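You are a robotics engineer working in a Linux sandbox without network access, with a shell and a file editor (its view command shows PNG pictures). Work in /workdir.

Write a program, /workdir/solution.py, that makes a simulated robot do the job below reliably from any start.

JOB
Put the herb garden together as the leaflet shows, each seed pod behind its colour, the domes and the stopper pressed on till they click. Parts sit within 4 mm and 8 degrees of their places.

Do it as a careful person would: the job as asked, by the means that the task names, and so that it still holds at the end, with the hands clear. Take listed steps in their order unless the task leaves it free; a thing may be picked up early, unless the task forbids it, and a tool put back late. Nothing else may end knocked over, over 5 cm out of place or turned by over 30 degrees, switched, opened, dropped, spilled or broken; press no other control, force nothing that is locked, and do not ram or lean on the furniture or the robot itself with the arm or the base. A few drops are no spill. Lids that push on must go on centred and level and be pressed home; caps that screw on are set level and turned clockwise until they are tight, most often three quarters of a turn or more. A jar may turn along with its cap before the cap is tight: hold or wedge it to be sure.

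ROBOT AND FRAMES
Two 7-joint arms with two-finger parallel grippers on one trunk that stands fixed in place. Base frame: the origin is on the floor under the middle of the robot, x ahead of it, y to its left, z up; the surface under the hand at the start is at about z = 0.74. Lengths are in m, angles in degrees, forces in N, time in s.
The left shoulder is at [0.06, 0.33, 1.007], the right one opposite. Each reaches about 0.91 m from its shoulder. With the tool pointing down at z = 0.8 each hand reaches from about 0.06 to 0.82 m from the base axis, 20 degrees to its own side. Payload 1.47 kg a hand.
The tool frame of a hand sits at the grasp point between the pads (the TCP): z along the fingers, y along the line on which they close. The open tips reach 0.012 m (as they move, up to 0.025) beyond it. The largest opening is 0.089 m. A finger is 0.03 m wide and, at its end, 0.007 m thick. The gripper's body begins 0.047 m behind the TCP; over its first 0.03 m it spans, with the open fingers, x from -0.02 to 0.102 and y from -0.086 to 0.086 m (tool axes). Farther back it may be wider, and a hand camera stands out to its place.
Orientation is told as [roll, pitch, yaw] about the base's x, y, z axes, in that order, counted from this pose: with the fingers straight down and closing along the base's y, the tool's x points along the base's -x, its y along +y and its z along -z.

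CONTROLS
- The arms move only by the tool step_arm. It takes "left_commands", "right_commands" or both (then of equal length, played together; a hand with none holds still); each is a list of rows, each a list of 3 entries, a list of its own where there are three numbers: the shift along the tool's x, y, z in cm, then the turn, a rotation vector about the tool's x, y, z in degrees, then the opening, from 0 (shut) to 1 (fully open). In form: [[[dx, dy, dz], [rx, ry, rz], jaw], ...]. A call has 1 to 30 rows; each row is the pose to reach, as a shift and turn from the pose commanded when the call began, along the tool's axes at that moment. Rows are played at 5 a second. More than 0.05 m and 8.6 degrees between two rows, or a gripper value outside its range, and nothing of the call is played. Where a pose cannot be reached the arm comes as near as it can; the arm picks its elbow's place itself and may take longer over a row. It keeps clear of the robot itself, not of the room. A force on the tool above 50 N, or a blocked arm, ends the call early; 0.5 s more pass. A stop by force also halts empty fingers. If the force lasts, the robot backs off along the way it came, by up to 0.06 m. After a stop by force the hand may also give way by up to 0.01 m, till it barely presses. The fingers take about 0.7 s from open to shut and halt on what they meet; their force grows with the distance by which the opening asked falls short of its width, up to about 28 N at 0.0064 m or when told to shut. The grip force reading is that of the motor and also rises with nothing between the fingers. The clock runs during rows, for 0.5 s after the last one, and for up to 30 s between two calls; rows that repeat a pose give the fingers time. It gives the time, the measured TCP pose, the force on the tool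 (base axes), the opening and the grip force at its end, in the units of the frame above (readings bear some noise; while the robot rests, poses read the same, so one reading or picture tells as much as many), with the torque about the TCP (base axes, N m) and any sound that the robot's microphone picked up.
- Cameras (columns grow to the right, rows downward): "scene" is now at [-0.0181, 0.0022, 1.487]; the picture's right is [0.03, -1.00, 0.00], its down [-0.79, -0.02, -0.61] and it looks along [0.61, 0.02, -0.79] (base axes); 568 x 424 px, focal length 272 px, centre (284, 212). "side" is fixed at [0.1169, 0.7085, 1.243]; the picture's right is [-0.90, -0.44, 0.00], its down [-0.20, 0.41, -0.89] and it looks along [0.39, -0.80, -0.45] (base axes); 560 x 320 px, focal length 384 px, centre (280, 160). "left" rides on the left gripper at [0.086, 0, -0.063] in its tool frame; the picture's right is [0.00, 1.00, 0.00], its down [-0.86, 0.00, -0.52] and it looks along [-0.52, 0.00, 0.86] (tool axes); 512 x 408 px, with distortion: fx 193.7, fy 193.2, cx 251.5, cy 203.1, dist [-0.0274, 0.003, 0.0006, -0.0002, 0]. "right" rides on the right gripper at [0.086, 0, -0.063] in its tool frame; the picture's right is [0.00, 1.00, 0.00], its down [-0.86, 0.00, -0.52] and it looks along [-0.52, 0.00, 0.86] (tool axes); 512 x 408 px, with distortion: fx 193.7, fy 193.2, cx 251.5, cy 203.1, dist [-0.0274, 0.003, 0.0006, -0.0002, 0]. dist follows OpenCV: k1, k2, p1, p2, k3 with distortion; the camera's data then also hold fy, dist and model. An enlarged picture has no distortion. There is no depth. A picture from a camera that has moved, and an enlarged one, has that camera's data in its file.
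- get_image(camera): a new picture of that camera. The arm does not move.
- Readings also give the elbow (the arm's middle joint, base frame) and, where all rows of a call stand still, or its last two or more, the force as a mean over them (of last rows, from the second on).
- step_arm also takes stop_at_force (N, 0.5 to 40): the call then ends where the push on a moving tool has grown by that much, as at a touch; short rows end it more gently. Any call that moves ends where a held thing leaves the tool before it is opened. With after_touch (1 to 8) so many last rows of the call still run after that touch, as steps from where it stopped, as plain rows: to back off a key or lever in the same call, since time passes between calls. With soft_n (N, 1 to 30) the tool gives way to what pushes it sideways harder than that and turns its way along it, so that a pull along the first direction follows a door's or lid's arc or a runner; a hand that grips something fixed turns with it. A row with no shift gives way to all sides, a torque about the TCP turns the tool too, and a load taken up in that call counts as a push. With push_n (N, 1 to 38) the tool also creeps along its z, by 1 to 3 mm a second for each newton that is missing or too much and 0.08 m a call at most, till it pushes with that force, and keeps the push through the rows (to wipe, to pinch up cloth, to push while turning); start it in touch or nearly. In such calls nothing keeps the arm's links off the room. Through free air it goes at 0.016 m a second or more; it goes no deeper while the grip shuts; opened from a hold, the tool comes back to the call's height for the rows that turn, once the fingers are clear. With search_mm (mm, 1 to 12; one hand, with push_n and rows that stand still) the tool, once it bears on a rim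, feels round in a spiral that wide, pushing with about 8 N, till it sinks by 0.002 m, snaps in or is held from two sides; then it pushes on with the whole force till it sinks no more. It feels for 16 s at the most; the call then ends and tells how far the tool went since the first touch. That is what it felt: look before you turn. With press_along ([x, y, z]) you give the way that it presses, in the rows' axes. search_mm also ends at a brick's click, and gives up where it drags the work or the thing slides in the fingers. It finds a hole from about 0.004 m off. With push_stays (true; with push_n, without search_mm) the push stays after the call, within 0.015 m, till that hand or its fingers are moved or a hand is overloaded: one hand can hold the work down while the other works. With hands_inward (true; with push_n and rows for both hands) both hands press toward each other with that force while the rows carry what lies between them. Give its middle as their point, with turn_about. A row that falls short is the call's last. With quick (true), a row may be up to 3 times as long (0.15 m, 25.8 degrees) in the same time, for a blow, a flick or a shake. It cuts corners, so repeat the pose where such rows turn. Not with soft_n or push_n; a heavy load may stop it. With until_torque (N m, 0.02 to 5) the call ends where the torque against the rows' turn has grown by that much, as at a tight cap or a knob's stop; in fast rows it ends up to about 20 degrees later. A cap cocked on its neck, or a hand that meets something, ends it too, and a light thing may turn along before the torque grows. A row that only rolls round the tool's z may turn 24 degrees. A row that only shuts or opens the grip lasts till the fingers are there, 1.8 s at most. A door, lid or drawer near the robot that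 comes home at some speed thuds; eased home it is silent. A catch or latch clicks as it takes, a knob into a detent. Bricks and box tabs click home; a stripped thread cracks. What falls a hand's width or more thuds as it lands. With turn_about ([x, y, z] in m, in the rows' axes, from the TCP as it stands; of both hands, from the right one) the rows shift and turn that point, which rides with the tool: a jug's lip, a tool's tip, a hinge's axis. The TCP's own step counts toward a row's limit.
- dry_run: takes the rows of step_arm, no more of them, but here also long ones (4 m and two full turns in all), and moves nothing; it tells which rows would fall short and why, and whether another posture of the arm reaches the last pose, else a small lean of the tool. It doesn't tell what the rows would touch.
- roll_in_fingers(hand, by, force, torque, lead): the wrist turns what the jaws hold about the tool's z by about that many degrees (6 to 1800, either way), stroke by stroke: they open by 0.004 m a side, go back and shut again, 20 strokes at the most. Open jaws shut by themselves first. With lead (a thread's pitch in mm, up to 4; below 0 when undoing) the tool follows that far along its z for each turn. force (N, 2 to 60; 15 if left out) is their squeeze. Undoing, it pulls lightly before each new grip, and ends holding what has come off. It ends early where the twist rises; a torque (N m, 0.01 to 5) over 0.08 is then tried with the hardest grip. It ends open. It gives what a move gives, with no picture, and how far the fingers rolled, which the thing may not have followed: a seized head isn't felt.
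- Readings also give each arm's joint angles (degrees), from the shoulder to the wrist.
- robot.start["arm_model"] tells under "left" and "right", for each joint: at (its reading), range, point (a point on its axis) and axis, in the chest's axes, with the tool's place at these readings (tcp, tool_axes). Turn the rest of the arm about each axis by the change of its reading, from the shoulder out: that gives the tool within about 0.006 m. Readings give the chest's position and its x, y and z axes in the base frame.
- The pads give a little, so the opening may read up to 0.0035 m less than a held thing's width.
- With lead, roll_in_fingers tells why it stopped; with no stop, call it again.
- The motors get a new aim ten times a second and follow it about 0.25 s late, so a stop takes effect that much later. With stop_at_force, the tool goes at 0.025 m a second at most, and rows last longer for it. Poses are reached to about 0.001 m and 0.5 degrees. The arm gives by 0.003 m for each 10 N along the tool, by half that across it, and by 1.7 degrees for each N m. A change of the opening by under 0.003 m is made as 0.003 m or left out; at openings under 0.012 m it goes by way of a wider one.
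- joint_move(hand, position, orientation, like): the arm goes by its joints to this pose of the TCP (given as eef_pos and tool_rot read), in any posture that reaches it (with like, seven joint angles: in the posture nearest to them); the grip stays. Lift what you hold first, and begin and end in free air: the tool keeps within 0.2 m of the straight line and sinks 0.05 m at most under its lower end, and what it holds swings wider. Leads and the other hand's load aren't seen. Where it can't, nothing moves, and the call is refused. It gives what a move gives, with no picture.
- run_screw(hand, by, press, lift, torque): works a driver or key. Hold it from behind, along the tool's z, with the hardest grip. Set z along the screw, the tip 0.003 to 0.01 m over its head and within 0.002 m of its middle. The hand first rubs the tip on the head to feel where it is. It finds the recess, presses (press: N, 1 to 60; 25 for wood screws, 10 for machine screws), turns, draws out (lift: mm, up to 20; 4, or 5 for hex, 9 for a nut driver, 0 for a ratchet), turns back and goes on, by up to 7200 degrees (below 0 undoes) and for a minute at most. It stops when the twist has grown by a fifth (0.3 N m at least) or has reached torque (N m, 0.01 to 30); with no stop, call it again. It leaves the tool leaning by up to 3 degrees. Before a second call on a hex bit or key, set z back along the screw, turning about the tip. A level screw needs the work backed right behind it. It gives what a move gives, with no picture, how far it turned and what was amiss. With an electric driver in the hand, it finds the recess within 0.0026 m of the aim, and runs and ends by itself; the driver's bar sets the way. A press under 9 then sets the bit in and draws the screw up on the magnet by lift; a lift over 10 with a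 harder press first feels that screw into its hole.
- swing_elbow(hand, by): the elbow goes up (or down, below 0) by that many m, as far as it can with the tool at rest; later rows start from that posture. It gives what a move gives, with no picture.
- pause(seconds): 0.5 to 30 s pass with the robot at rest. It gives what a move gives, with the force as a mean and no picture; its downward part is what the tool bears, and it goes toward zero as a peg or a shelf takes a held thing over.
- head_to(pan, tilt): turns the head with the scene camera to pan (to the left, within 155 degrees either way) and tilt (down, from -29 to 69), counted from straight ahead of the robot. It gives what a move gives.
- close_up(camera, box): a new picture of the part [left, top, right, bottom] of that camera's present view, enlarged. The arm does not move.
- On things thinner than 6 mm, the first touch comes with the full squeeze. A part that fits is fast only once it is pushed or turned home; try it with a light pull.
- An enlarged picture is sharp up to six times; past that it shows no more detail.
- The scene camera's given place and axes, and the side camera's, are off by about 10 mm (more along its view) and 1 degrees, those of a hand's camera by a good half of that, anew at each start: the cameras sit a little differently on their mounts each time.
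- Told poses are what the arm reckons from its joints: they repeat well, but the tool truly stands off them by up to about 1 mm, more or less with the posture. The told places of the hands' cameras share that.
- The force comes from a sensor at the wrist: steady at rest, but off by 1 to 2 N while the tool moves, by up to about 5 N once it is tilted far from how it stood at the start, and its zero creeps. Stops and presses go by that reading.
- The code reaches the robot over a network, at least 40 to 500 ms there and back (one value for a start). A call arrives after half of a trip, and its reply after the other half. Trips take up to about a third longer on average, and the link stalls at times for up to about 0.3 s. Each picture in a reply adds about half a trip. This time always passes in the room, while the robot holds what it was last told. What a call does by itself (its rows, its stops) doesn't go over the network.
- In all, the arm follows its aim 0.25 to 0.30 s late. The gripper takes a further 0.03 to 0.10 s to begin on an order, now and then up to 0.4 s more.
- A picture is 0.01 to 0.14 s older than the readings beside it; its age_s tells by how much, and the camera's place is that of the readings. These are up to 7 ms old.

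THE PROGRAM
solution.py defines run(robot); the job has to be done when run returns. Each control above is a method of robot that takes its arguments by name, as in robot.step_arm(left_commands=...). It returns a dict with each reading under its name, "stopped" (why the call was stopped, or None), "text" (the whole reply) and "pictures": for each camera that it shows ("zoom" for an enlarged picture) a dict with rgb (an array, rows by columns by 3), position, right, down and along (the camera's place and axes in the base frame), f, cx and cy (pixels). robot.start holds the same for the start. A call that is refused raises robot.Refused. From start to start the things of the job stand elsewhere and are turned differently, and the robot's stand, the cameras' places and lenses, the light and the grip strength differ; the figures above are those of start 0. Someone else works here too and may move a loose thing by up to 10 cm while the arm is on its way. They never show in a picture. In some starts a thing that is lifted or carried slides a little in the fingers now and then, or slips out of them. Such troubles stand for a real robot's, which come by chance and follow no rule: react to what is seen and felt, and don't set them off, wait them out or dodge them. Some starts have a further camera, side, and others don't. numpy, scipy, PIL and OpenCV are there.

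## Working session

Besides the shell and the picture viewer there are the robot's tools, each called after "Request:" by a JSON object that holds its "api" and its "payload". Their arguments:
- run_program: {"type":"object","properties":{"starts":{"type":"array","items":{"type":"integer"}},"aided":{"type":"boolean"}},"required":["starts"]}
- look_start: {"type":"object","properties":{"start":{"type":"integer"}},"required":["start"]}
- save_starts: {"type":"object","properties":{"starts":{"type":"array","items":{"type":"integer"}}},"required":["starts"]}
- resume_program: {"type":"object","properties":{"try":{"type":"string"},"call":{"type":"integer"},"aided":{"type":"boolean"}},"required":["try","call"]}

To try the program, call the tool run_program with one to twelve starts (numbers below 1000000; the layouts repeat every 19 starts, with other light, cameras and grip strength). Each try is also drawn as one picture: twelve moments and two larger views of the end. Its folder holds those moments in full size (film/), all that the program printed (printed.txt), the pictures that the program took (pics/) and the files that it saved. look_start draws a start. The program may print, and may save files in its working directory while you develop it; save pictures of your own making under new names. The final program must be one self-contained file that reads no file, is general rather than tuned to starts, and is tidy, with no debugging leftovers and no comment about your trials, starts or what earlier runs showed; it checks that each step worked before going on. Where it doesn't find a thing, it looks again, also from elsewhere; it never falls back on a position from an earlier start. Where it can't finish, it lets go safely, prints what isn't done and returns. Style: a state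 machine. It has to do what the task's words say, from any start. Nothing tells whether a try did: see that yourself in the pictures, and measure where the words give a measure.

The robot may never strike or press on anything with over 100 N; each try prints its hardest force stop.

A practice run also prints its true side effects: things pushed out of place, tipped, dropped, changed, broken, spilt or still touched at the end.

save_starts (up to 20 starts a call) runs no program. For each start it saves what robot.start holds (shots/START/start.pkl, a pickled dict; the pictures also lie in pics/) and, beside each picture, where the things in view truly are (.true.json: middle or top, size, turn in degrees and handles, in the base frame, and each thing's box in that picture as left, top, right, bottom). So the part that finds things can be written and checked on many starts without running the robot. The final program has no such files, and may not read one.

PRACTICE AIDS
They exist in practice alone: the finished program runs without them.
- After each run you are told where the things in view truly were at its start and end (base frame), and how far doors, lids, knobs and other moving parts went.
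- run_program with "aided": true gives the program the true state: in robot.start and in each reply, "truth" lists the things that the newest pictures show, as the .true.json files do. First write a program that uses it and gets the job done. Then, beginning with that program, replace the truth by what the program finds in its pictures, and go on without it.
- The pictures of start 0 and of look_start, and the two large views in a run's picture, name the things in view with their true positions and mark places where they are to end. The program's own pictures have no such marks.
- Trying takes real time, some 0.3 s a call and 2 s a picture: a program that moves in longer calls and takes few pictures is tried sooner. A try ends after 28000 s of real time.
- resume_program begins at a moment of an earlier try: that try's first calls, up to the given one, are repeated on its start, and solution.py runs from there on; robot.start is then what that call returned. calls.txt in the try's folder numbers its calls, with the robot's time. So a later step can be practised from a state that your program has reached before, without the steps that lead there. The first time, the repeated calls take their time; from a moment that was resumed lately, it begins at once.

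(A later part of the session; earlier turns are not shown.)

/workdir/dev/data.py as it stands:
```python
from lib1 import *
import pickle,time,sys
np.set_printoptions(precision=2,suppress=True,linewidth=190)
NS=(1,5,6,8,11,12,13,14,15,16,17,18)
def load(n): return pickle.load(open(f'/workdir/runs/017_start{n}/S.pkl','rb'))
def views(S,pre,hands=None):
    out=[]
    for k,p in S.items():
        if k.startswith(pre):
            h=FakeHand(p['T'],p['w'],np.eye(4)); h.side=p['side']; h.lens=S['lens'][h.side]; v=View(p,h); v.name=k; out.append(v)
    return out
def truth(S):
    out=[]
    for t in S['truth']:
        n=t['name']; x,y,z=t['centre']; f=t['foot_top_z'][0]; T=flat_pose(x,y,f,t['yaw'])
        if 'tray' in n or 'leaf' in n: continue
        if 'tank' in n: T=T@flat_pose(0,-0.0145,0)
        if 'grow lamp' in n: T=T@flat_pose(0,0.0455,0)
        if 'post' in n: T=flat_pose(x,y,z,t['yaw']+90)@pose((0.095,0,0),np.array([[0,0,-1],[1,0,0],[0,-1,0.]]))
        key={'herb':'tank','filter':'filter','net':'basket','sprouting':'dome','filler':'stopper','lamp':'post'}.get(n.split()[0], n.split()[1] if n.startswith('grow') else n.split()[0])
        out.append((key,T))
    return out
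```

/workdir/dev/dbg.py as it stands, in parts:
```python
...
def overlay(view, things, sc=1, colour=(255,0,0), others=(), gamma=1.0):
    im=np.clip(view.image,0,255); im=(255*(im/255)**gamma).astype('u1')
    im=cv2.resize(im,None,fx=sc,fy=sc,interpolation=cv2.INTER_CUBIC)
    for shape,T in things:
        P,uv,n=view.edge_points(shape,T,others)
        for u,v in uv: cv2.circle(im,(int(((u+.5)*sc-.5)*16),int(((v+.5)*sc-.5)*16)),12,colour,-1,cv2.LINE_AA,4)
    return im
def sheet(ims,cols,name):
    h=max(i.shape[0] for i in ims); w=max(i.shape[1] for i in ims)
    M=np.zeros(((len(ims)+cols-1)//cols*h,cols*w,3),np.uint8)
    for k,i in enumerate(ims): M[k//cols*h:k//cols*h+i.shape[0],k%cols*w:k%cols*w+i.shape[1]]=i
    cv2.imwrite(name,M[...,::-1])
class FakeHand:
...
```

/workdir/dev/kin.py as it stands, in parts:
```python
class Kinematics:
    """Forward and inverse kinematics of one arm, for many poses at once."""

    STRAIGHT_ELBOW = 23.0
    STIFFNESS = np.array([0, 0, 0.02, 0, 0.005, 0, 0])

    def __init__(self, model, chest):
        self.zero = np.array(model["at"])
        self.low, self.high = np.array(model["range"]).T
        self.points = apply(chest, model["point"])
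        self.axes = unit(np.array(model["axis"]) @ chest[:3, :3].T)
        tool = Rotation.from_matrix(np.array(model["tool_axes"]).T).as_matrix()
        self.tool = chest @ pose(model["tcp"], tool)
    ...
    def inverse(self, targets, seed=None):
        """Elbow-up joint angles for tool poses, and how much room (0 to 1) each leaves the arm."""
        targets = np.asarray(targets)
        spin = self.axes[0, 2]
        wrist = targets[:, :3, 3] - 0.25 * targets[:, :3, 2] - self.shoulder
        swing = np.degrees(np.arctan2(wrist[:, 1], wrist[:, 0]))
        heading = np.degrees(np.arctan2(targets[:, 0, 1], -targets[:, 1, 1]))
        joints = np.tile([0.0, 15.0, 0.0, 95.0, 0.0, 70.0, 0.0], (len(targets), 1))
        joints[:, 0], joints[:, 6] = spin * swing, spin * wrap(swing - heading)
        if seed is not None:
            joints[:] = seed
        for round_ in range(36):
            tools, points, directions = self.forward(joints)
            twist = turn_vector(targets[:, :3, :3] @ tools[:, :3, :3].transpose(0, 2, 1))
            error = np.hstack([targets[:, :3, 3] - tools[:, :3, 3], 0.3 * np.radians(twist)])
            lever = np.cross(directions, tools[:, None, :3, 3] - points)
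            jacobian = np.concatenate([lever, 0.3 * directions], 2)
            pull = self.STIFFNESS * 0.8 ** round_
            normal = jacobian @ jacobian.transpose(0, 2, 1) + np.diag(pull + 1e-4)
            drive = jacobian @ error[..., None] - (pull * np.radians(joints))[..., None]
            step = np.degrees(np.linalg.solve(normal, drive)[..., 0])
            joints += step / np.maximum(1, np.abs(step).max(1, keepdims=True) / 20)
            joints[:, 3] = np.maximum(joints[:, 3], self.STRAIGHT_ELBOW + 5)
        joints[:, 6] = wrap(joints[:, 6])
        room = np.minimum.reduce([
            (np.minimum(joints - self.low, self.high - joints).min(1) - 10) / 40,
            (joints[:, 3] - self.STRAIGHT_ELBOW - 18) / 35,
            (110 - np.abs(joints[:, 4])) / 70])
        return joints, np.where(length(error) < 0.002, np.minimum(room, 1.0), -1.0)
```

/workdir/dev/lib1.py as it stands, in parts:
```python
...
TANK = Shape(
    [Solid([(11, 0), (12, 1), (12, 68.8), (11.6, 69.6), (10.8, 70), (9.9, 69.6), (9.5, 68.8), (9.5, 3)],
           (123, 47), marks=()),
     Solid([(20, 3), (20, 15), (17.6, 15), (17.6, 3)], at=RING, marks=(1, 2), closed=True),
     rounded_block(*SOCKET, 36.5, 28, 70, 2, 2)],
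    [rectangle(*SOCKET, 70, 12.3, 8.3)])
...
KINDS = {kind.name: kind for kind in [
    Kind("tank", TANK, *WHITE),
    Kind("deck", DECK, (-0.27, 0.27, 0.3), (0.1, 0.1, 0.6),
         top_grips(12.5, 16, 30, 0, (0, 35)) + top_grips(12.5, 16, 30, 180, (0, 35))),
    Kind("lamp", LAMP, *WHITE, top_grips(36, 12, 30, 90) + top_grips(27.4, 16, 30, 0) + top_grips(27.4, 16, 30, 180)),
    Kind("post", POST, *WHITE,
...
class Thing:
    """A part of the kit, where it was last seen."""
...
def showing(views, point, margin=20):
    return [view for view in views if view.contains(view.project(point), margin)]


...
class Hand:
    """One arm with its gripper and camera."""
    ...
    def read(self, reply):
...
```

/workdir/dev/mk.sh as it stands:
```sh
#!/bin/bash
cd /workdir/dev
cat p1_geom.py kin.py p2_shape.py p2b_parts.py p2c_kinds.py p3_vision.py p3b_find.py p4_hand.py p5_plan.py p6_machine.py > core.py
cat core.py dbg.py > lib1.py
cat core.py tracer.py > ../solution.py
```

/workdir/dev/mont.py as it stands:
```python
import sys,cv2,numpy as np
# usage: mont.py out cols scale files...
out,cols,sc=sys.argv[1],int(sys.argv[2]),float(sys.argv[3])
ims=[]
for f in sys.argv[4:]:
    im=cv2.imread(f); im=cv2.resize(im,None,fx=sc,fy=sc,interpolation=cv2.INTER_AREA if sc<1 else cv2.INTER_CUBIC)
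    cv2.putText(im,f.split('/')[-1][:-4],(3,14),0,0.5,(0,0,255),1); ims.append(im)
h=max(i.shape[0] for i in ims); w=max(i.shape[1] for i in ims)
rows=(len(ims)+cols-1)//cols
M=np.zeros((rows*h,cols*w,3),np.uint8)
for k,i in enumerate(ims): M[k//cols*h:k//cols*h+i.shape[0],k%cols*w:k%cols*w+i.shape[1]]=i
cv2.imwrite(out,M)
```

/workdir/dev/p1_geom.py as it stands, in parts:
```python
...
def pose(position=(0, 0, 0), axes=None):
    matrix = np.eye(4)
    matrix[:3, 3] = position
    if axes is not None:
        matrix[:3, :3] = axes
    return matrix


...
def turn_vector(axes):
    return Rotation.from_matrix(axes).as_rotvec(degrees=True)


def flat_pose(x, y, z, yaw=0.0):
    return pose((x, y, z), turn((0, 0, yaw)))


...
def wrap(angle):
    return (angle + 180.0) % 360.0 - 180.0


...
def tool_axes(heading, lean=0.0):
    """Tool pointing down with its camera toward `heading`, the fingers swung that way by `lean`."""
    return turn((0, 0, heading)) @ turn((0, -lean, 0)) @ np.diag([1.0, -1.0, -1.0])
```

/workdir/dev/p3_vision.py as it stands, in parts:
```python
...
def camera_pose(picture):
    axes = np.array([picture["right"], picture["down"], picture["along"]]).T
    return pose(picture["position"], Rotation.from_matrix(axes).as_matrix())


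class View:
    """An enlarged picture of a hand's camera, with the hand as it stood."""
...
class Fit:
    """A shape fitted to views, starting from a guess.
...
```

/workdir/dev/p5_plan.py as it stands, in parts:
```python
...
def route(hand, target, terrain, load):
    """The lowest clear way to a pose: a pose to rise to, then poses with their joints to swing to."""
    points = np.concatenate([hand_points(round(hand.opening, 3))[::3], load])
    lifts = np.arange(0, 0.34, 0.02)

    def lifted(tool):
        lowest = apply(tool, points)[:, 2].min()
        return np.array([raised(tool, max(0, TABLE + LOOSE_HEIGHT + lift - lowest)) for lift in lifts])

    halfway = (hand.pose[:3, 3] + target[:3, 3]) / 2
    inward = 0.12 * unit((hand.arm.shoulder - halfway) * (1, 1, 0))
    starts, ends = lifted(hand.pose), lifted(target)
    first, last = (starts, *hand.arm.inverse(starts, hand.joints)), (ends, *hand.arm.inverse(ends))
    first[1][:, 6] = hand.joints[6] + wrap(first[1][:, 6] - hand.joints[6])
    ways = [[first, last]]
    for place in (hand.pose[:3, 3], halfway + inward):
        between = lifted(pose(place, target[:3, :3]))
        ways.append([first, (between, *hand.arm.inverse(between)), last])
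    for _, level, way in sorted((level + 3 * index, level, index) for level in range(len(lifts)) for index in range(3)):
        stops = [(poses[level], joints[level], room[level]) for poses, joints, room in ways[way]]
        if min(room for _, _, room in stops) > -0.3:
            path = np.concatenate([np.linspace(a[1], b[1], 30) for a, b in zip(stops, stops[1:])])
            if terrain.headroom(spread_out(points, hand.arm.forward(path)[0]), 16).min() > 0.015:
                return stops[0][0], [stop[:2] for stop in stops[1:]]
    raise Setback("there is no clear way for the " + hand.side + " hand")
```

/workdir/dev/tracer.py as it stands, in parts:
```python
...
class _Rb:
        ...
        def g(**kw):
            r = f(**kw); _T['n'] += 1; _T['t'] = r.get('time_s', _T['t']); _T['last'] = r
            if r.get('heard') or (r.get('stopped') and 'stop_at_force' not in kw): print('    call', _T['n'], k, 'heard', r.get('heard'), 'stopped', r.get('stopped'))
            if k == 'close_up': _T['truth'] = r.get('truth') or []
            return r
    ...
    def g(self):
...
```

```bash
cd /workdir/dev; python - <<'E'
s=open('kin.py').read()
s=s.replace("STIFFNESS = np.array([0, 0, 0.02, 0, 0.005, 0, 0])","STIFFNESS = np.array([0, 0, 0.02, 0, 0.005, 0, 0.05])\n    EASY = np.array([0, 0, 0, 0, 0, 0, 145])")
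s=s.replace('''"""Elbow-up joint angles for tool poses, and how much room (0 to 1) each leaves the arm."""''','''"""Joint angles for tool poses, and how much room (up to 1) each leaves the arm.

        The posture is the nearest to `seed`, or else has the elbow up unless the wrist needs its help.
        """''')
s=s.replace("""            pull = self.STIFFNESS * 0.8 ** round_
            normal = jacobian @ jacobian.transpose(0, 2, 1) + np.diag(pull + 1e-4)
            drive = jacobian @ error[..., None] - (pull * np.radians(joints))[..., None]
""","""            strain = np.radians(joints - np.clip(joints, -self.EASY, self.EASY))
            pull = self.STIFFNESS * 0.8 ** round_ * (strain != 0) * (seed is None)
            normal = jacobian @ jacobian.transpose(0, 2, 1) + (pull[:, None] + 1e-4) * np.eye(7)
            drive = jacobian @ error[..., None] - (pull * strain)[..., None]
""")
s=s.replace("        joints[:, 6] = wrap(joints[:, 6])\n","")
s=s.replace("(np.minimum(joints - self.low, self.high - joints).min(1) - 10) / 40","(np.minimum(joints - self.low, self.high - joints).min(1) - 6) / 30")
open('kin.py','w').write(s)
s=open('p5_plan.py').read()
s=s.replace("    first[1][:, 6] = hand.joints[6] + wrap(first[1][:, 6] - hand.joints[6])\n","")
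open('p5_plan.py','w').write(s)
E
./mk.sh; cat > t.py <<'E'
from data import *
class R: start=pickle.load(open('/workdir/shots/0/start.pkl','rb'))
h=Hand(R,'right'); print(h.joints, h.arm.inverse([h.pose],h.joints))
for x,L in ((0.45,0),(0.65,0),(0.65,-30)):
    q,r=h.arm.inverse([pose((x,-0.33,0.82),tool_axes(hd,L)) for hd in (0,90,140,160,170,179,-179,-160)]); print(np.c_[q.round(),r])
E
python t.py
```

```text
[  75.6  -28.3  -64.1  121.2  -26.    73.7 -157.6] (array([[  75.68,  -28.23,  -64.16,  121.18,  -25.99,   73.72, -157.66]]), array([0.38]))
[[   0.     -0.     -0.    145.      0.     36.     -0.      1.  ]
 [   0.     -0.     -0.    145.      0.     36.    -90.      1.  ]
 [   0.     -0.     -0.    145.      0.     36.   -140.      0.97]
 [   0.     -0.     -0.    145.     -0.     36.   -160.      0.3 ]
 [   0.     -0.     -0.    145.     -0.     36.   -170.     -0.03]
 [   0.     -0.     -0.    145.     -0.     36.   -179.     -0.33]
 [  -0.     -0.      0.    145.      0.     36.    179.     -0.33]
 [  -0.     -0.      0.    145.      0.     36.    160.      0.3 ]]
[[   0.     32.      0.     97.      0.     50.     -0.      1.  ]
 [   0.     32.      0.     97.      0.     50.    -90.      1.  ]
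 [   0.     32.      0.     97.      0.     50.   -140.      0.97]
 [  -9.     33.     10.     97.     -7.     50.   -155.      0.45]
 [ -15.     34.     17.     97.    -12.     51.   -162.      0.23]
 [ -20.     35.     24.     97.    -17.     52.   -168.      0.03]
 [  20.     35.    -24.     97.     17.     52.    168.      0.03]
 [   9.     33.    -10.     97.      7.     50.    155.      0.45]]
[[   0.     74.      0.     28.     -0.    113.     -0.     -1.  ]
 [  14.     37.     -5.     93.    -31.     60.    -62.      1.  ]
 [  10.     25.     -8.    117.    -48.     23.    -94.      0.89]
 [  11.     24.    -13.    123.    -40.      7.   -121.      1.  ]
 [   8.     24.    -10.    126.    -24.      2.   -146.      0.76]
 [ -12.     24.      8.    125.    -34.      1.   -151.      0.61]
 [  12.     24.     -8.    125.     34.      1.    151.      0.61]
 [ -11.     24.     13.    123.     40.      7.    121.      1.  ]]
```

Request:
{"api": "run_program", "payload": {"starts": [0], "aided": true}}

```text
start 0: the program ran to its end; ended at 660 s after 385 calls; force stops 0; side effects: none; picture: runs/019_start0/film.png
truly, at the start (base frame, m): herb garden tank middle [0.582, -0.07, 0.775], turned -90.0 degrees; filter cartridge middle [0.623, 0.33, 0.77], turned -87.0 degrees; grow deck middle [0.519, 0.191, 0.76], turned 3.0 degrees; net basket middle [0.396, 0.317, 0.766], turned -87.0 degrees; basil seed pod middle [0.388, -0.4, 0.772], turned -91.0 degrees; net basket middle [0.472, 0.321, 0.766], turned -87.0 degrees; chive seed pod middle [0.389, -0.275, 0.772], turned -91.0 degrees; net basket middle [0.548, 0.326, 0.766], turned -87.0 degrees; thyme seed pod middle [0.388, -0.337, 0.772], turned -91.0 degrees; lamp post middle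 [0.509, -0.484, 0.752], turned -91.0 degrees; grow lamp middle [0.54, -0.393, 0.761], turned 179.0 degrees; sprouting dome middle [0.633, -0.275, 0.761], turned -91.0 degrees; sprouting dome middle [0.556, -0.274, 0.761], turned -91.0 degrees; sprouting dome middle [0.466, -0.273, 0.761], turned -91.0 degrees; filler stopper middle [0.457, -0.429, 0.755], turned -91.0 degrees; brown parts tray middle [0.51, -0.372, 0.747], turned -91.0 degrees
truly, at the end (base frame, m): herb garden tank middle [0.583, -0.069, 0.775], turned -90.0 degrees; filter cartridge middle [0.591, -0.032, 0.779], turned 110.0 degrees; grow deck middle [0.57, -0.068, 0.818], turned -90.0 degrees; net basket middle [0.56, -0.144, 0.804], turned -38.0 degrees; basil seed pod middle [0.559, 0.006, 0.814], turned -38.0 degrees; net basket middle [0.56, -0.069, 0.804], turned -118.0 degrees; chive seed pod middle [0.56, -0.069, 0.814], turned -76.0 degrees; net basket middle [0.559, 0.007, 0.804], turned -113.0 degrees; thyme seed pod middle [0.56, -0.143, 0.814], turned -73.0 degrees; lamp post middle [0.509, -0.484, 0.752], turned -91.0 degrees; grow lamp middle [0.54, -0.393, 0.761], turned 179.0 degrees; sprouting dome middle [0.559, 0.007, 0.834], turned -59.0 degrees; sprouting dome middle [0.56, -0.069, 0.834], turned -46.0 degrees; sprouting dome middle [0.56, -0.144, 0.834], turned -58.0 degrees; filler stopper middle [0.457, -0.429, 0.755], turned -91.0 degrees; brown parts tray middle [0.51, -0.372, 0.747], turned -91.0 degrees
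 519s cpu117] choose
chive dome: no hand can take the part to its place
[311 519s cpu117] recover
[313 539s cpu117] survey
    stock tank[581 -73 780]t0r0.55 lamp[ 540 -393  763]t0r0.59 post[ 510 -487  752]t90r0.46 stopper[ 458 -430  756]t0r0.42 dome[ 555 -273  762]t0r0.29 dome[ 464 -274  761]t0r0.24
[327 557s cpu132] choose
  == chive dome right at [ 555.04 -272.53  762.03] heading -75 lean 20
    332 approach DOME    q0.47 n307 d[ 0.91 -3.01  0.78  0.    0.    0.  ]
    334 grasp    lower -> -0.9 F[-0.4 -0.1 -0.1]
    call 336 width 42.9
    call 339 place heading -29 lean 20 [  20.   31.    2.   84.   15.   78. -134.]
    340 align    DOME    q0.38 n304 d[ 0.57 -1.21  2.08  0.3  -1.75  0.19]
    340 align    BASKET  q0.52 n187 d[ 1.01 -1.44  0.46  0.    0.    0.  ]
    343 align    DOME    q0.54 n244 d[ 0.04 -0.02  0.61  0.02  0.16  0.02]
    343 align    BASKET  q0.52 n484 d[ 0.74 -1.45  1.3   0.    0.    0.  ]
    345 insert   lower -> 2.0 F[-0.6  0.   0.7]
    347 insert   press 21 idle[-0.8  0.  -0.3] moved[-0.3 -0.4 -0.1] F[-0.5  1.   0.7]
[349 606s cpu133] press
    352 press    lower -> 3.7 F[-0.7 -0.2  0.7]
    call 353 step_arm heard snap stopped None
    354 press    press 28 idle[-0.6 -0.2 -0.3] moved[ 0.1 -0.2 -1.3] F[-0.5  0.1  0.5]
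    356 check    DOME    q0.60 n294 d[-0.06  1.16  1.03 -0.39  1.9   0.  ]
[356 616s cpu133] choose
  == thyme dome right at [ 463.79 -273.87  760.98] heading -75 lean 20
    359 approach DOME    q0.50 n309 d[ 2.03 -0.23  1.61  0.   -0.    0.  ]
    361 grasp    lower -> -0.3 F[-0.7 -0.1 -0.4]
    call 363 width 42.9
    call 366 place heading -44 lean 20 [  10.   23.    4.   97.   17.   72. -129.]
    367 align    DOME    q0.44 n300 d[-1.03 -0.84  1.01  0.12 -2.1   0.1 ]
    367 align    BASKET  q0.45 n191 d[ 0.84 -1.29  0.56  0.    0.    0.  ]
    370 align    DOME    q0.53 n238 d[ 0.13  0.15 -0.51  0.06 -0.27  0.01]
    370 align    BASKET  q0.44 n488 d[ 0.77 -1.2   1.85  0.    0.    0.  ]
    372 insert   lower -> 5.3 F[-0.6  0.1  1. ]
    374 insert   press 21 idle[-0.7  0.1 -0.6] moved[-0.1 -0.4 -0.1] F[-0.1 -0.1  0.4]
[376 645s cpu135] press
    379 press    lower -> 5.3 F[-0.5 -0.2  0.8]
    call 380 step_arm heard snap stopped None
    381 press    press 28 idle[-0.9 -0.1 -0.4] moved[ 0.3  0.  -8. ] F[-0.7 -0.1  2.3]
    383 check    DOME    q0.65 n281 d[ 0.08  5.22 -1.72  0.33  0.11  0.  ]
thyme dome: the part does not sit in its place
[383 656s cpu135] finish
Not done: thyme dome, stopper, post, lamp
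```

```bash
cd /workdir/runs/019_start0; grep -v calibrate printed.txt | cut -c1-170 | head -170
```

```text
    mount [ 6.15 -2.43 -4.45] [-0.55  0.07  0.02] gap 0.42
    mount [-4.6   4.69  2.1 ] [-0.68  0.36  0.26] gap 0.39
    stock tank[580 -69 780]t0r0.55 deck[517 192 760]t0r0.53 lamp[ 540 -393  763]t0r0.58 post[ 509 -487  752]t90r0.44 filter[621 331 771]t0r0.39 basket[546 326 766]t0r0.36
[53 81s cpu32] choose
  == filter left at [620.81 331.16 770.85] heading 165 lean 0
    58 approach FILTER  q0.59 n225 d[ 0.46 -0.51 -0.6   0.    0.    0.  ]
    60 grasp    lower -> 0.0 F[-0.1  0.1  0. ]
    call 62 width 32.0
    call 66 place heading 0 lean 0 [  34.   40.    1.   80.   -1.   61. -145.]
    67 align    FILTER  q0.75 n187 d[ 1.37  0.61  0.42  0.2   0.22 -0.04]
    67 align    TANK    q0.42 n236 d[-2.68 -0.64 -0.78  0.    0.   -0.17]
    70 align    FILTER  q0.83 n237 d[-0.02  0.5  -0.01 -0.07  0.16  0.01]
    70 align    TANK    q0.44 n484 d[-0.12 -0.4  -1.36 -0.   -0.   -1.57]
    72 align    FILTER  q0.83 n237 d[ 0.12 -0.12  0.21 -0.08 -0.02 -0.01]
    72 align    TANK    q0.45 n776 d[-0.83 -0.98 -0.17 -0.    0.   -0.18]
    74 align    FILTER  q0.82 n221 d[-0.26 -0.08 -0.02  0.04 -0.02 -0.01]
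    74 align    TANK    q0.46 n1009 d[ 0.45  0.45 -1.69  0.    0.    1.52]
    77 insert   lower -> 5.1 F[ 0.5 -0.2 -1.1]
    80 check    FILTER  q0.69 n272 d[ 0.28 -0.43  2.16 -0.24 -0.17  0.  ]
[80 146s cpu34] choose
  == deck left at [516.9  191.79 759.75] heading -176 lean 10
    83 approach DECK    q0.87 n385 d[ 0.87 -0.22 -1.29  0.    0.   -0.05]
    85 grasp    lower -> 0.6 F[0.2 0.1 0. ]
    call 87 width 13.3
    call 90 place heading 91 lean 10 [ 36.  27.   3.  96.   9.  52. -55.]
    91 align    DECK    q0.77 n272 d[ 0.8   0.95 -0.14 -0.02 -0.01  0.33]
    91 align    TANK    q0.55 n131 d[-2.95 -3.04 -0.43  0.    0.   -0.54]
    94 align    DECK    q0.79 n275 d[-0.13  0.44  0.67 -0.01 -0.17  0.12]
    94 align    TANK    q0.60 n80 d[-1.46 -3.28 -0.85  0.   -0.   -0.37]
    96 align    DECK    q0.79 n276 d[-0.09 -0.1  -0.23  0.06  0.04 -0.09]
    96 align    TANK    q0.66 n127 d[-1.21 -3.   -0.99  0.    0.   -0.55]
    98 insert   lower -> 6.8 F[ 0.   0.3 -1.5]
    100 insert   press 5 idle[ 0.   0.1 -1.7] moved[ 0.7  0.2 -2.8] F[ 0.   0.  -1.3]
    103 check    DECK    q0.84 n383 d[ 0.2  -1.23  0.84 -1.61  0.46 -0.16]
[103 180s cpu36] choose
  == basil basket left at [546.27 326.42 766.19] heading 150 lean 0
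    107 approach BASKET  q0.63 n329 d[ 0.17 -0.03 -1.49  0.    0.    0.  ]
    109 grasp    lower -> -1.1 F[-0.1  0.2 -0.1]
    call 111 width 38.5
    call 114 place heading 121 lean -0 [ 32.  26.   1.  91.  -0.  63. -25.]
    115 align    BASKET  q0.57 n298 d[ 0.28  0.86  0.12  0.05 -0.71  0.02]
    115 align    DECK    q0.71 n327 d[ 0.32 -0.99 -0.84  0.    0.   -0.71]
    118 align    BASKET  q0.63 n289 d[ 0.15 -0.22 -0.82 -0.32 -0.23 -0.01]
    118 align    DECK    q0.72 n538 d[ 0.37 -0.93 -0.78 -0.    0.   -0.71]
    120 align    BASKET  q0.63 n286 d[ 0.23  0.43 -0.08 -0.07 -0.21  0.01]
    120 align    DECK    q0.75 n746 d[ 0.36 -0.88 -0.78  0.    0.   -0.71]
    122 insert   lower -> 3.3 F[-0.2  0.3  0.3]
    125 check    BASKET  q0.69 n326 d[-0.09 -0.92 -0.86 -1.46  0.03  0.  ]
[125 211s cpu38] choose
  == chive basket left at [470.71 321.77 766.53] heading -150 lean 0
    128 approach BASKET  q0.61 n326 d[ 0.12 -0.22 -1.33  0.    0.    0.  ]
    130 grasp    lower -> -0.1 F[-0.2  0.  -0.1]
    call 132 width 38.5
    call 135 place heading -180 lean 0 [39. 36.  0. 75.  0. 69. 40.]
    136 align    BASKET  q0.55 n300 d[ 0.55  0.45 -1.31 -0.   -1.09  0.02]
    136 align    DECK    q0.53 n354 d[ 0.31 -0.38  0.94  0.    0.   -0.68]
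    139 align    BASKET  q0.64 n291 d[-0.1   0.02  0.44 -0.19 -0.15 -0.01]
    139 align    DECK    q0.53 n542 d[ 0.52 -0.17  1.22 -0.   -0.   -0.67]
    141 insert   lower -> 5.2 F[0.  0.2 0.3]
    144 check    BASKET  q0.68 n333 d[-0.59 -0.78  0.02 -1.52 -0.05 -0.  ]
[144 237s cpu39] choose
  == thyme basket left at [394.7  317.44 766.23] heading -135 lean -10
    147 approach BASKET  q0.60 n330 d[ 0.5  -0.99 -1.    0.    0.    0.  ]
    149 grasp    lower -> -0.2 F[-0.2  0.3  0. ]
    call 151 width 37.7
    call 154 place heading -90 lean -10 [ 40.  42.   2.  67.   7.  64. 129.]
    155 align    BASKET  q0.55 n310 d[ 0.96  0.04 -0.27  0.06 -0.63 -0.01]
    155 align    DECK    q0.62 n361 d[2.22 0.29 2.72 0.   0.   0.73]
    158 align    BASKET  q0.65 n320 d[-0.25  0.32 -0.12  0.4  -0.26 -0.04]
    158 align    DECK    q0.68 n648 d[ 2.38  0.43  2.9   0.   -0.    0.83]
    160 align    BASKET  q0.65 n319 d[-0.09  0.08  0.02  0.19  0.14 -0.02]
    160 align    DECK    q0.71 n961 d[ 2.41  0.45  2.88 -0.    0.    0.85]
    162 insert   lower -> 3.2 F[-0.1  0.4  0.4]
    165 check    BASKET  q0.67 n325 d[-0.17 -1.81 -0.35 -1.25  0.18  0.  ]
[165 266s cpu41] choose
  == basil pod right at [ 387.02 -401.4   774.38] heading -165 lean -10
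    170 approach POD     q0.81 n230 d[1.02 1.5  0.59 0.   0.   0.  ]
    172 grasp    lower -> 0.3 F[-0.3  0.2 -0.1]
    call 174 width 27.6
    call 177 place heading -119 lean -10 [ 35.  34.   1.  73.  -5.  82. -25.]
    178 align    POD     q0.73 n192 d[ 0.17 -1.11  1.14 -0.45 -0.04 -0.01]
    178 align    BASKET  q0.64 n200 d[-0.24 -0.62 -0.2   0.    0.    0.  ]
    181 align    POD     q0.77 n204 d[-0.45  0.52 -1.17 -0.08  0.04  0.04]
    181 align    BASKET  q0.67 n466 d[-0.34 -0.76 -0.26 -0.    0.   -0.  ]
    183 insert   lower -> 3.8 F[-0.3  0.   0.6]
    186 check    POD     q0.81 n181 d[ 0.61  0.65  0.59 -1.74 -0.13  0.  ]
[186 301s cpu43] choose
  == chive pod right at [ 387.68 -276.19  773.99] heading 165 lean -10
    189 approach POD     q0.83 n233 d[1.83 0.58 0.88 0.   0.   0.  ]
    191 grasp    lower -> 0.2 F[-0.3  0.1  0. ]
    call 193 width 27.6
    call 196 place heading -179 lean -10 [24. 26.  1. 86.  4. 78. 24.]
    197 align    POD     q0.81 n174 d[-0.84 -0.12 -0.35 -0.25  0.23  0.02]
    197 align    BASKET  q0.61 n201 d[-0.04 -1.29  0.96 -0.    0.    0.  ]
    200 align    POD     q0.79 n203 d[ 0.58 -0.2  -0.28  0.02 -0.06 -0.02]
    200 align    BASKET  q0.63 n457 d[ 0.16 -1.31  1.02  0.    0.    0.  ]
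    202 insert   lower -> 4.6 F[-0.5  0.2  0.5]
    205 check    POD     q0.70 n181 d[-0.72  0.15  1.15 -1.5   0.18  0.  ]
[205 328s cpu45] choose
  == thyme pod right at [ 387.2  -338.12  774.05] heading 165 lean -10
    208 approach POD     q0.84 n231 d[1.71 0.57 0.79 0.   0.   0.  ]
    210 grasp    lower -> -0.5 F[-0.6  0.4  0.2]
    call 212 width 27.6
    call 215 place heading -179 lean -10 [18. 20.  2. 94.  3. 76. 18.]
    216 align    POD     q0.82 n170 d[-1.37 -0.44  0.32 -0.3   0.18  0.01]
    216 align    BASKET  q0.50 n207 d[ 0.09 -1.82  1.75  0.   -0.    0.  ]
    219 align    POD     q0.81 n197 d[ 0.19  0.03 -0.47 -0.08 -0.1   0.02]
    219 align    BASKET  q0.58 n469 d[ 0.33 -1.9   2.32 -0.    0.    0.  ]
    221 insert   lower -> 5.7 F[-0.3  0.1  0.2]
    223 insert   press 5 idle[-0.5  0.1 -0.1] moved[ 0.   0.2 -0.3] F[-0.5  0.   0.3]
    226 check    POD     q0.74 n185 d[-1.07 -0.09  2.16 -1.55  0.15  0.  ]
[226 359s cpu47] choose
  == basil dome right at [ 633.6  -274.52  760.93] heading 135 lean 20
    229 approach DOME    q0.47 n311 d[-0.94 -0.52  2.26  0.    0.    0.  ]
    231 grasp    lower -> 0.3 F[-0.4  0.   0. ]
    call 233 width 42.9
    call 236 place heading 166 lean 20 [ 40.  20.  -2. 106. -22.  44.  67.]
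    237 align    DOME    q0.52 n313 d[-0.61  0.34  0.49  0.17 -1.8   0.06]
    237 align    BASKET  q0.63 n174 d[ 0.44 -0.93 -0.13  0.    0.   -0.  ]
    240 align    DOME    q0.58 n252 d[-0.19  0.11 -0.1   0.15 -0.46  0.05]
    240 align    BASKET  q0.55 n450 d[ 0.37 -0.95  0.01  0.   -0.    0.  ]
    242 insert   lower -> 2.3 F[-0.9  0.2  1.3]
    call 243 step_arm heard snap stopped None
    244 insert   press 21 idle[-0.4  0.  -0.2] moved[-0.1 -0.1 -1.8] F[-0.8  0.2  0.6]
    247 check    DOME    q0.73 n192 d[-0.07 -0.71 -1.69 -1.38  0.79  0.  ]
[247 389s cpu48] choose
chive dome: no hand can take the part to its place
[247 389s cpu48] recover
[249 392s cpu48] survey
    stock tank[581 -73 780]t0r0.55 lamp[ 540 -393  763]t0r0.60 post[ 510 -487  752]t90r0.46 stopper[ 458 -431  756]t0r0.42 dome[ 554 -273  761]t180r0.29 dome[ 464 -274  7
[263 410s cpu66] choose
chive dome: no hand can take the part to its place
[263 410s cpu66] recover
[265 429s cpu66] survey
    stock tank[581 -73 780]t0r0.55 lamp[ 540 -393  763]t0r0.58 post[ 510 -483  757]t90r0.35 stopper[ 457 -431  755]t0r0.42 dome[ 553 -274  761]t180r0.28 dome[ 464 -274  7
[279 447s cpu82] choose
chive dome: no hand can take the part to its place
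[279 447s cpu82] recover
[281 465s cpu82] survey
    stock tank[581 -73 780]t0r0.55 lamp[ 540 -393  763]t0r0.59 post[ 509 -487  752]t90r0.45 stopper[ 457 -430  756]t0r0.41 dome[ 553 -273  761]t180r0.30 dome[ 464 -275  7
[295 483s cpu99] choose
chive dome: no hand can take the part to its place
[295 483s cpu99] recover
[297 501s cpu99] survey
    stock tank[581 -73 780]t0r0.55 lamp[ 540 -393  763]t0r0.58 post[ 510 -483  757]t90r0.31 stopper[ 457 -430  755]t0r0.45 dome[ 554 -274  761]t180r0.28 dome[ 464 -273  7
[311 519s cpu117] choose
chive dome: no hand can take the part to its place
[311 519s cpu117] recover
[313 539s cpu117] survey
    stock tank[581 -73 780]t0r0.55 lamp[ 540 -393  763]t0r0.59 post[ 510 -487  752]t90r0.46 stopper[ 458 -430  756]t0r0.42 dome[ 555 -273  762]t0r0.29 dome[ 464 -274  761
[327 557s cpu132] choose
  == chive dome right at [ 555.04 -272.53  762.03] heading -75 lean 20
    332 approach DOME    q0.47 n307 d[ 0.91 -3.01  0.78  0.    0.    0.  ]
    334 grasp    lower -> -0.9 F[-0.4 -0.1 -0.1]
    call 336 width 42.9
    call 339 place heading -29 lean 20 [  20.   31.    2.   84.   15.   78. -134.]
    340 align    DOME    q0.38 n304 d[ 0.57 -1.21  2.08  0.3  -1.75  0.19]
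    340 align    BASKET  q0.52 n187 d[ 1.01 -1.44  0.46  0.    0.    0.  ]
    343 align    DOME    q0.54 n244 d[ 0.04 -0.02  0.61  0.02  0.16  0.02]
    343 align    BASKET  q0.52 n484 d[ 0.74 -1.45  1.3   0.    0.    0.  ]
    345 insert   lower -> 2.0 F[-0.6  0.   0.7]
    347 insert   press 21 idle[-0.8  0.  -0.3] moved[-0.3 -0.4 -0.1] F[-0.5  1.   0.7]
[349 606s cpu133] press
    352 press    lower -> 3.7 F[-0.7 -0.2  0.7]
    call 353 step_arm heard snap stopped None
    354 press    press 28 idle[-0.6 -0.2 -0.3] moved[ 0.1 -0.2 -1.3] F[-0.5  0.1  0.5]
    356 check    DOME    q0.60 n294 d[-0.06  1.16  1.03 -0.39  1.9   0.  ]
[356 616s cpu133] choose
  == thyme dome right at [ 463.79 -273.87  760.98] heading -75 lean 20
    359 approach DOME    q0.50 n309 d[ 2.03 -0.23  1.61  0.   -0.    0.  ]
```

```bash
cd /workdir/runs/019_start0; ls | head -8; python ../../dev/mont.py /tmp/a.png 3 1 f067_align.jpg f074_align.jpg f091_align.jpg f096_align.jpg f237_align.jpg f240_align.jpg
```

```text
calls.txt
f026_calibrate.jpg
f053_calibrate.jpg
f058_approach.jpg
f067_align.jpg
f070_align.jpg
f072_align.jpg
f074_align.jpg
```

View /tmp/a.png

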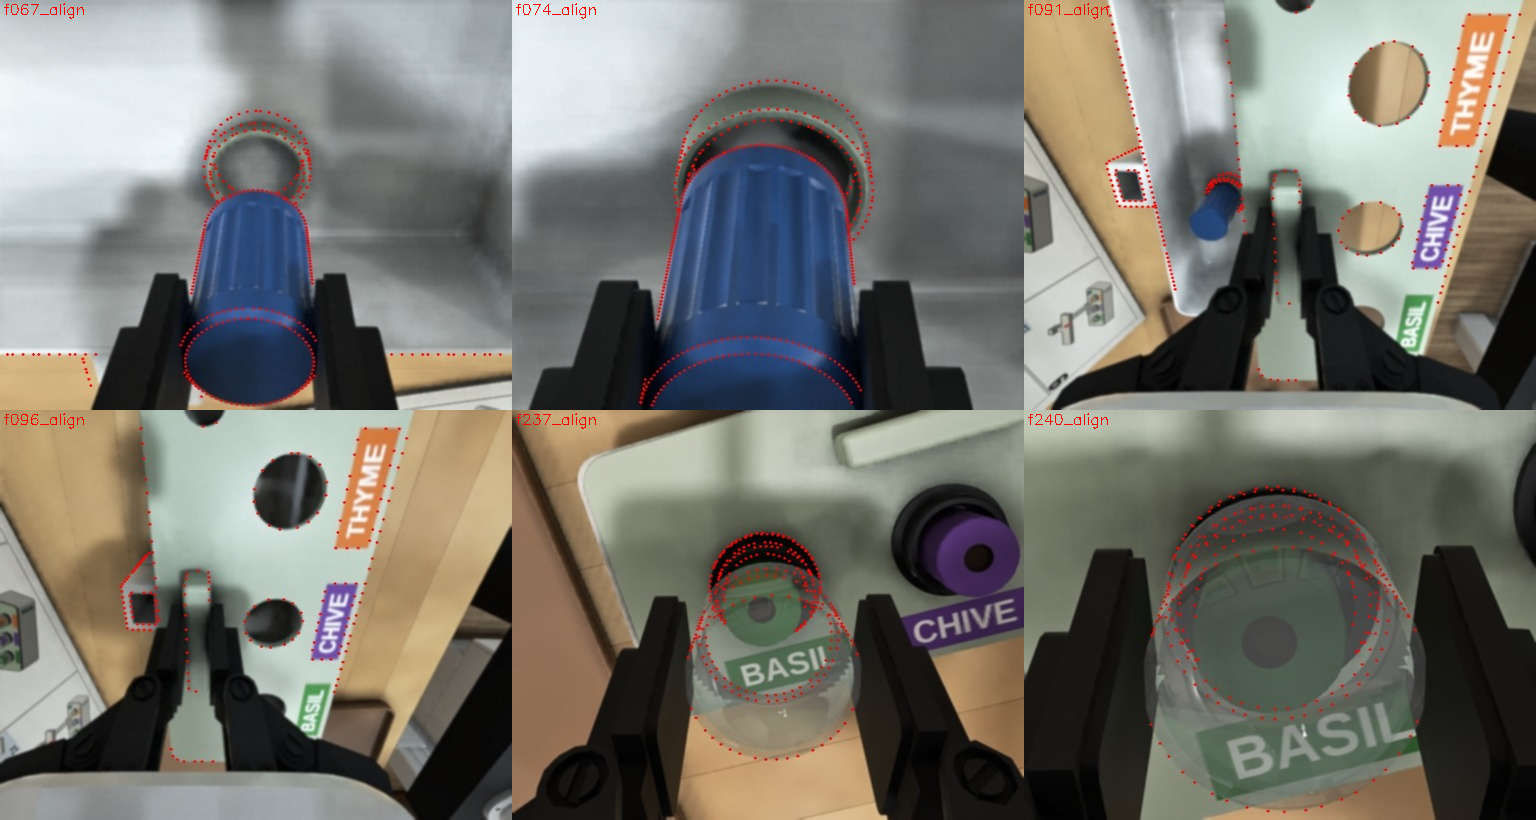

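```bash
cd /workdir/dev; cat > rp.py <<'E'
from data import *
import glob,json
class Run:
    def __init__(s,name):
        s.dir=glob.glob(f'/workdir/runs/{name}*')[0]; s.t=pickle.load(open(s.dir+'/trace.pkl','rb')); s.cache={}
        s.files=sorted(glob.glob(s.dir+'/pics/*_zoom.png'),key=lambda f:int(f.split('/')[-1].split('_')[0])); s.ns=sorted(s.t['views'])
    def view(s,n):
        if n not in s.cache:
            d=dict(s.t['views'][n]); d['rgb']=cv2.imread(s.files[s.ns.index(n)])[...,::-1]
            m,w,l=s.t['hands'][d['side']]; h=FakeHand(d['T'],d['w'],m); h.wood=w; h.lens=l; h.side=d['side']
            v=View(d,h); v.n=n; v.truth=d['truth']; s.cache[n]=v
        return s.cache[n]
    def fits(s,state=None,name=None): return [f for f in s.t['fits'] if state in (None,f['state']) and name in (None,f['name'])]
    def refit(s,f,**kw):
        a=dict(views=[s.view(n) for n in f['views']],shape=globals()[f['name']],guess=f['guess'],spread=f['spread'],frame=f['frame'],others=[Thing(KINDS[k],T) for k,T in f['others']]); a.update(kw)
        return Fit(**a)
E
cat > t.py <<'E'
from rp import *
R=Run('019'); print(len(R.files),len(R.ns),R.ns[:16])
T=flat_pose(.568,-.070,.74,-90.2)
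V=[R.view(n) for n in R.ns if R.t['views'][n]['state']=='calibrate']
V=showing(V,T[:3,3],30); print([v.n for v in V])
for v in V: f=Fit([v],TANK,T,(2,2,.5,0,0,.7)); print(v.n,f.quality,f.change)
f=Fit(V,TANK,T,(2,2,.5,0,0,.7)); print(f.quality,f.change); T=f.pose
ims=[]
for n in (67,91):
    v=R.view(n); g=Fit([v],TANK,T,(1,1,.5,0,0,.3),None,[Thing(KINDS[k],P) for k,P in [x for x in R.fits('align','TANK') if x['n']==n][0]['others']]); print(g.quality,g.change)
    ims.append(overlay(v,[(TANK,g.pose)],1.5,others=g.others))
ims+=[overlay(v,[(TANK,T)],1.5) for v in V[:2]]
sheet(ims,2,'/tmp/a.png')
E
python t.py
```

```text
83 83 [7, 10, 13, 17, 20, 23, 26, 31, 34, 37, 41, 45, 49, 53, 58, 67]
[10, 26, 31, 34]
10 0.6848827001864936 [-1.33 -1.18 -0.    0.    0.    0.37]
26 0.5467401579071071 [-3.08 -2.32 -0.13  0.    0.   -0.18]
31 0.5439221315426522 [-3.17 -1.67  0.04  0.    0.   -0.07]
34 0.6237163903368868 [ 0.18 -2.09  0.32  0.    0.    0.54]
0.5618953725176944 [-1.33 -1.51  0.53  0.    0.    0.29]
0.5273337155421904 [ 0.46  0.47 -0.01  0.   -0.   -0.1 ]
0.6101239881531954 [ 0.46  0.64 -0.15  0.    0.   -0.04]
```

View /tmp/a.png

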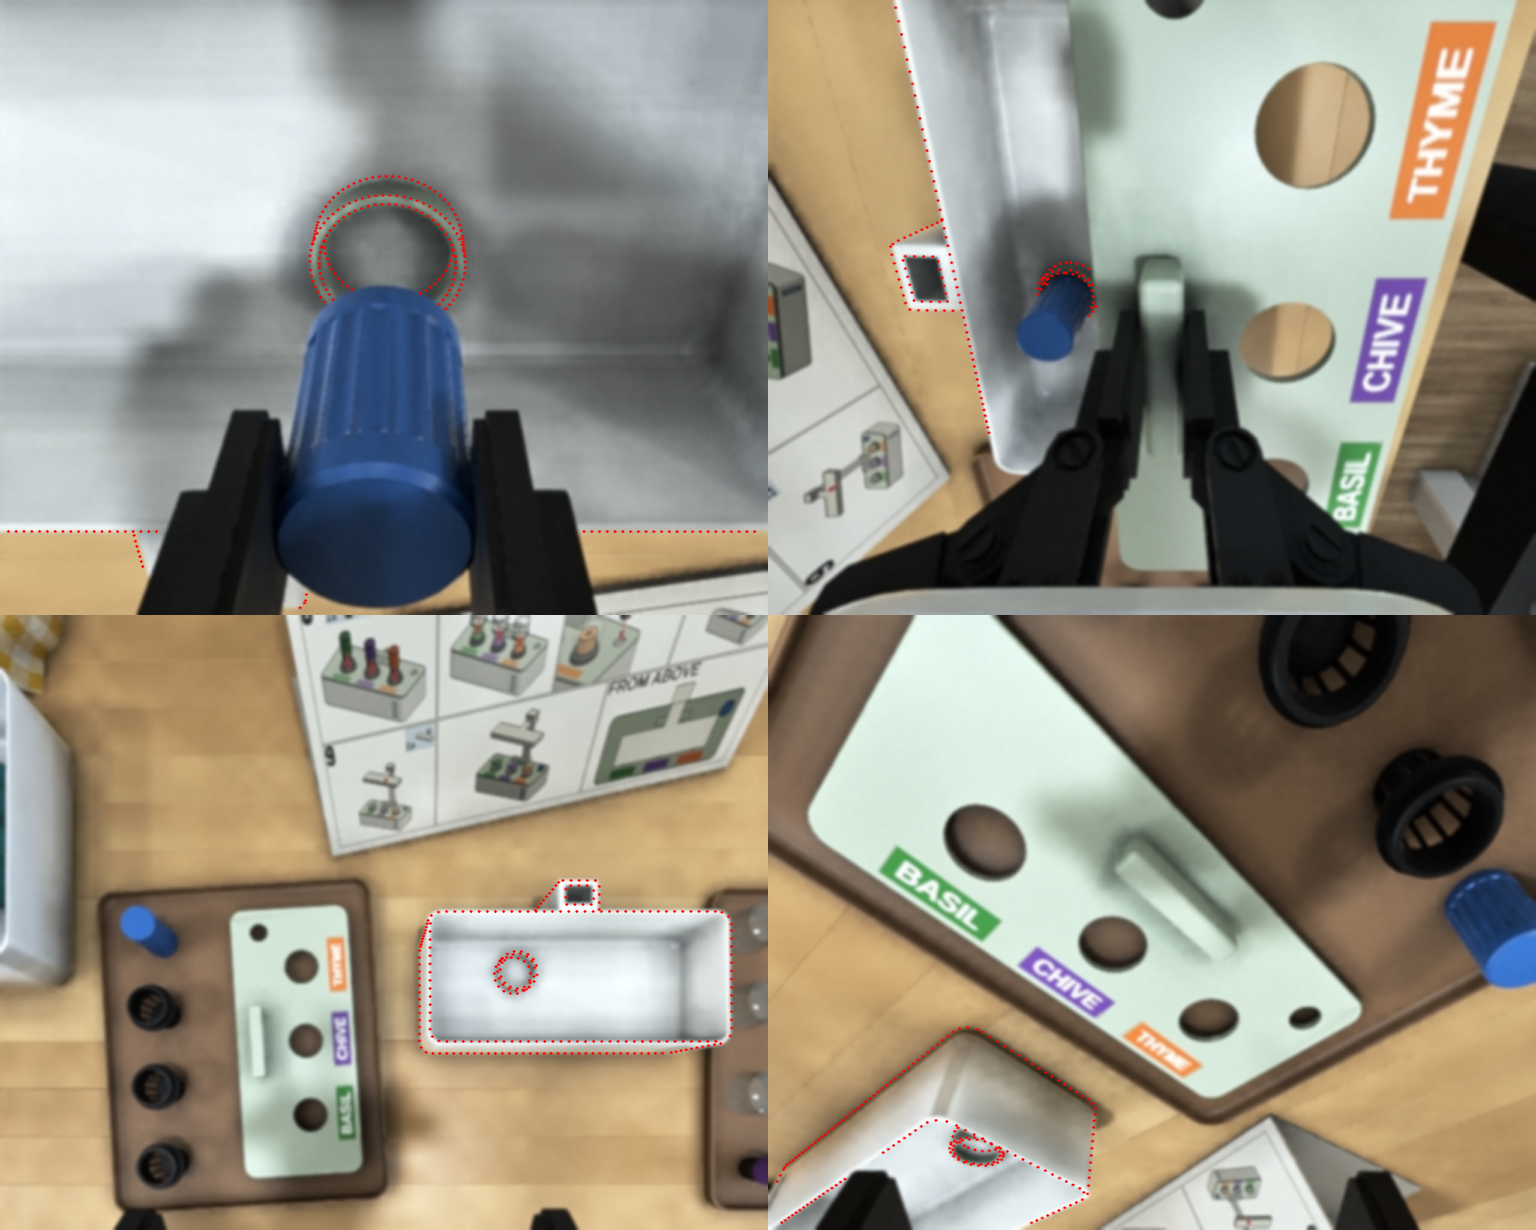

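```bash
cd /workdir/dev; cat > t.py <<'E'
from rp import *
R=Run('019')
for n in R.ns[14:60]:
    d=R.t['views'][n]; T=camera_pose(d)@inverse(R.t['hands'][d['side']][2]); D=inverse(d['T'])@T
    print(n,d['state'][:5],D[:3,3]*1000,turn_vector(D[:3,:3]),d.get('age_s'),end=' | ' if n%2 else '\n')
print(R.t['views'][67].keys(),R.t['views'][67]['position'],R.t['views'][67]['along'])
E
python t.py
```

```text
58 appro [-1.38  0.11 -0.57] [-0.07 -0.01 -0.07] 0.046
67 align [-0.02 -0.16 -0.  ] [ 0.    0.1  -0.06] 0.038 | 70 align [ 0.04  0.3  -0.16] [-0.    0.07 -0.06] 0.052
72 align [0.15 0.14 0.05] [-0.1   0.07 -0.03] 0.023
74 align [-0.13  0.08  0.07] [-0.01  0.05 -0.08] 0.045
80 check [-0.15  0.19  0.09] [-0.1   0.03 -0.07] 0.034
83 appro [-1.28 -0.19 -0.46] [-0.02 -0.03 -0.05] 0.025 | 91 align [-0.48  0.49 -0.56] [-0.06  0.05 -0.04] 0.024 | 94 align [-0.6   0.83 -0.07] [-0.07 -0.   -0.01] 0.048
96 align [-0.65  0.64 -0.28] [-0.07  0.   -0.09] 0.046
103 check [-0.69  0.82 -0.22] [-0.11 -0.01 -0.03] 0.036 | 107 appro [-1.42 -0.32 -0.08] [-0.06 -0.02 -0.1 ] 0.04 | 115 align [-1.01  0.58 -0.01] [-0.05 -0.   -0.06] 0.046 | 118 align [-1.11  0.23 -0.44] [-0.07  0.01 -0.05] 0.053
120 align [-1.11  0.69 -0.14] [-0.02 -0.02 -0.06] 0.021
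125 check [-1.26  0.75 -0.33] [-0.05  0.   -0.03] 0.044 | 128 appro [-0.92 -0.49 -0.37] [-0.02 -0.04 -0.1 ] 0.02
136 align [-1.42  0.03 -0.31] [-0.07 -0.   -0.07] 0.036
139 align [-1.3   0.02 -0.2 ] [-0.02 -0.02 -0.06] 0.053 | 144 check [-1.22 -0.15 -0.05] [-0.   -0.01 -0.05] 0.05
147 appro [-0.91 -0.09 -0.26] [ 0.    0.04 -0.04] 0.026 | 155 align [-0.25 -0.81 -0.05] [-0.06  0.06 -0.04] 0.031 | 158 align [-0.44 -0.49 -0.16] [-0.09  0.   -0.08] 0.032
160 align [-0.53 -0.37 -0.21] [ 0.02  0.03 -0.11] 0.024
165 check [-0.41 -0.58 -0.03] [-0.03 -0.02 -0.06] 0.023 | 170 appro [-1.19  0.77 -0.38] [ 0.05 -0.04  0.  ] 0.033
178 align [-0.79  0.01  0.99] [ 0.08 -0.11  0.01] 0.029
181 align [-1.46  0.56  0.06] [ 0.06  0.03 -0.02] 0.04 | 186 check [-1.49  0.36 -0.04] [ 0.04 -0.07 -0.02] 0.036
189 appro [-0.88  1.36 -0.14] [ 0.03 -0.07 -0.06] 0.029 | 197 align [-1.14  0.97 -0.24] [ 0.02 -0.02 -0.02] 0.037 | 200 align [-0.65  0.72 -0.35] [ 0.06 -0.02  0.04] 0.055
205 check [-1.12  1.01 -0.13] [-0.02 -0.02  0.03] 0.031 | 208 appro [-0.76  1.38 -0.37] [-0.01 -0.07 -0.  ] 0.037
216 align [-1.14  0.87  0.05] [-0.02 -0.01 -0.01] 0.056
219 align [-1.02  0.88 -0.31] [-0.02 -0.02 -0.01] 0.044 | 226 check [-1.5   1.18 -0.13] [ 0.02 -0.08  0.01] 0.055
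229 appro [-0.15  0.75 -0.26] [-0.03 -0.03 -0.03] 0.048 | 237 align [-0.11  0.89 -0.18] [ 0.04  0.02 -0.04] 0.048 | 240 align [-0.42  1.01 -0.12] [ 0.01 -0.04 -0.02] 0.028
247 check [-0.15  0.87 -0.17] [ 0.03 -0.07  0.01] 0.031 | 252 surve [-0.22  0.95  0.11] [ 0.05 -0.09  0.  ] 0.055
255 surve [-0.32  0.88 -0.4 ] [ 0.07 -0.08  0.01] 0.038 | 260 surve [-0.71 -0.12 -0.37] [ 0.04 -0.04 -0.09] 0.051
263 surve [-0.77 -0.39 -0.37] [-0.06 -0.05 -0.04] 0.034 | 268 surve [-0.66 -0.18 -0.37] [-0.02 -0.   -0.07] 0.029
dict_keys(['position', 'right', 'down', 'along', 'f', 'cx', 'cy', 'age_s', 'T', 'w', 'side', 'state', 'truth']) [ 0.5  -0.03  0.92] [ 0.52  0.   -0.86]
```

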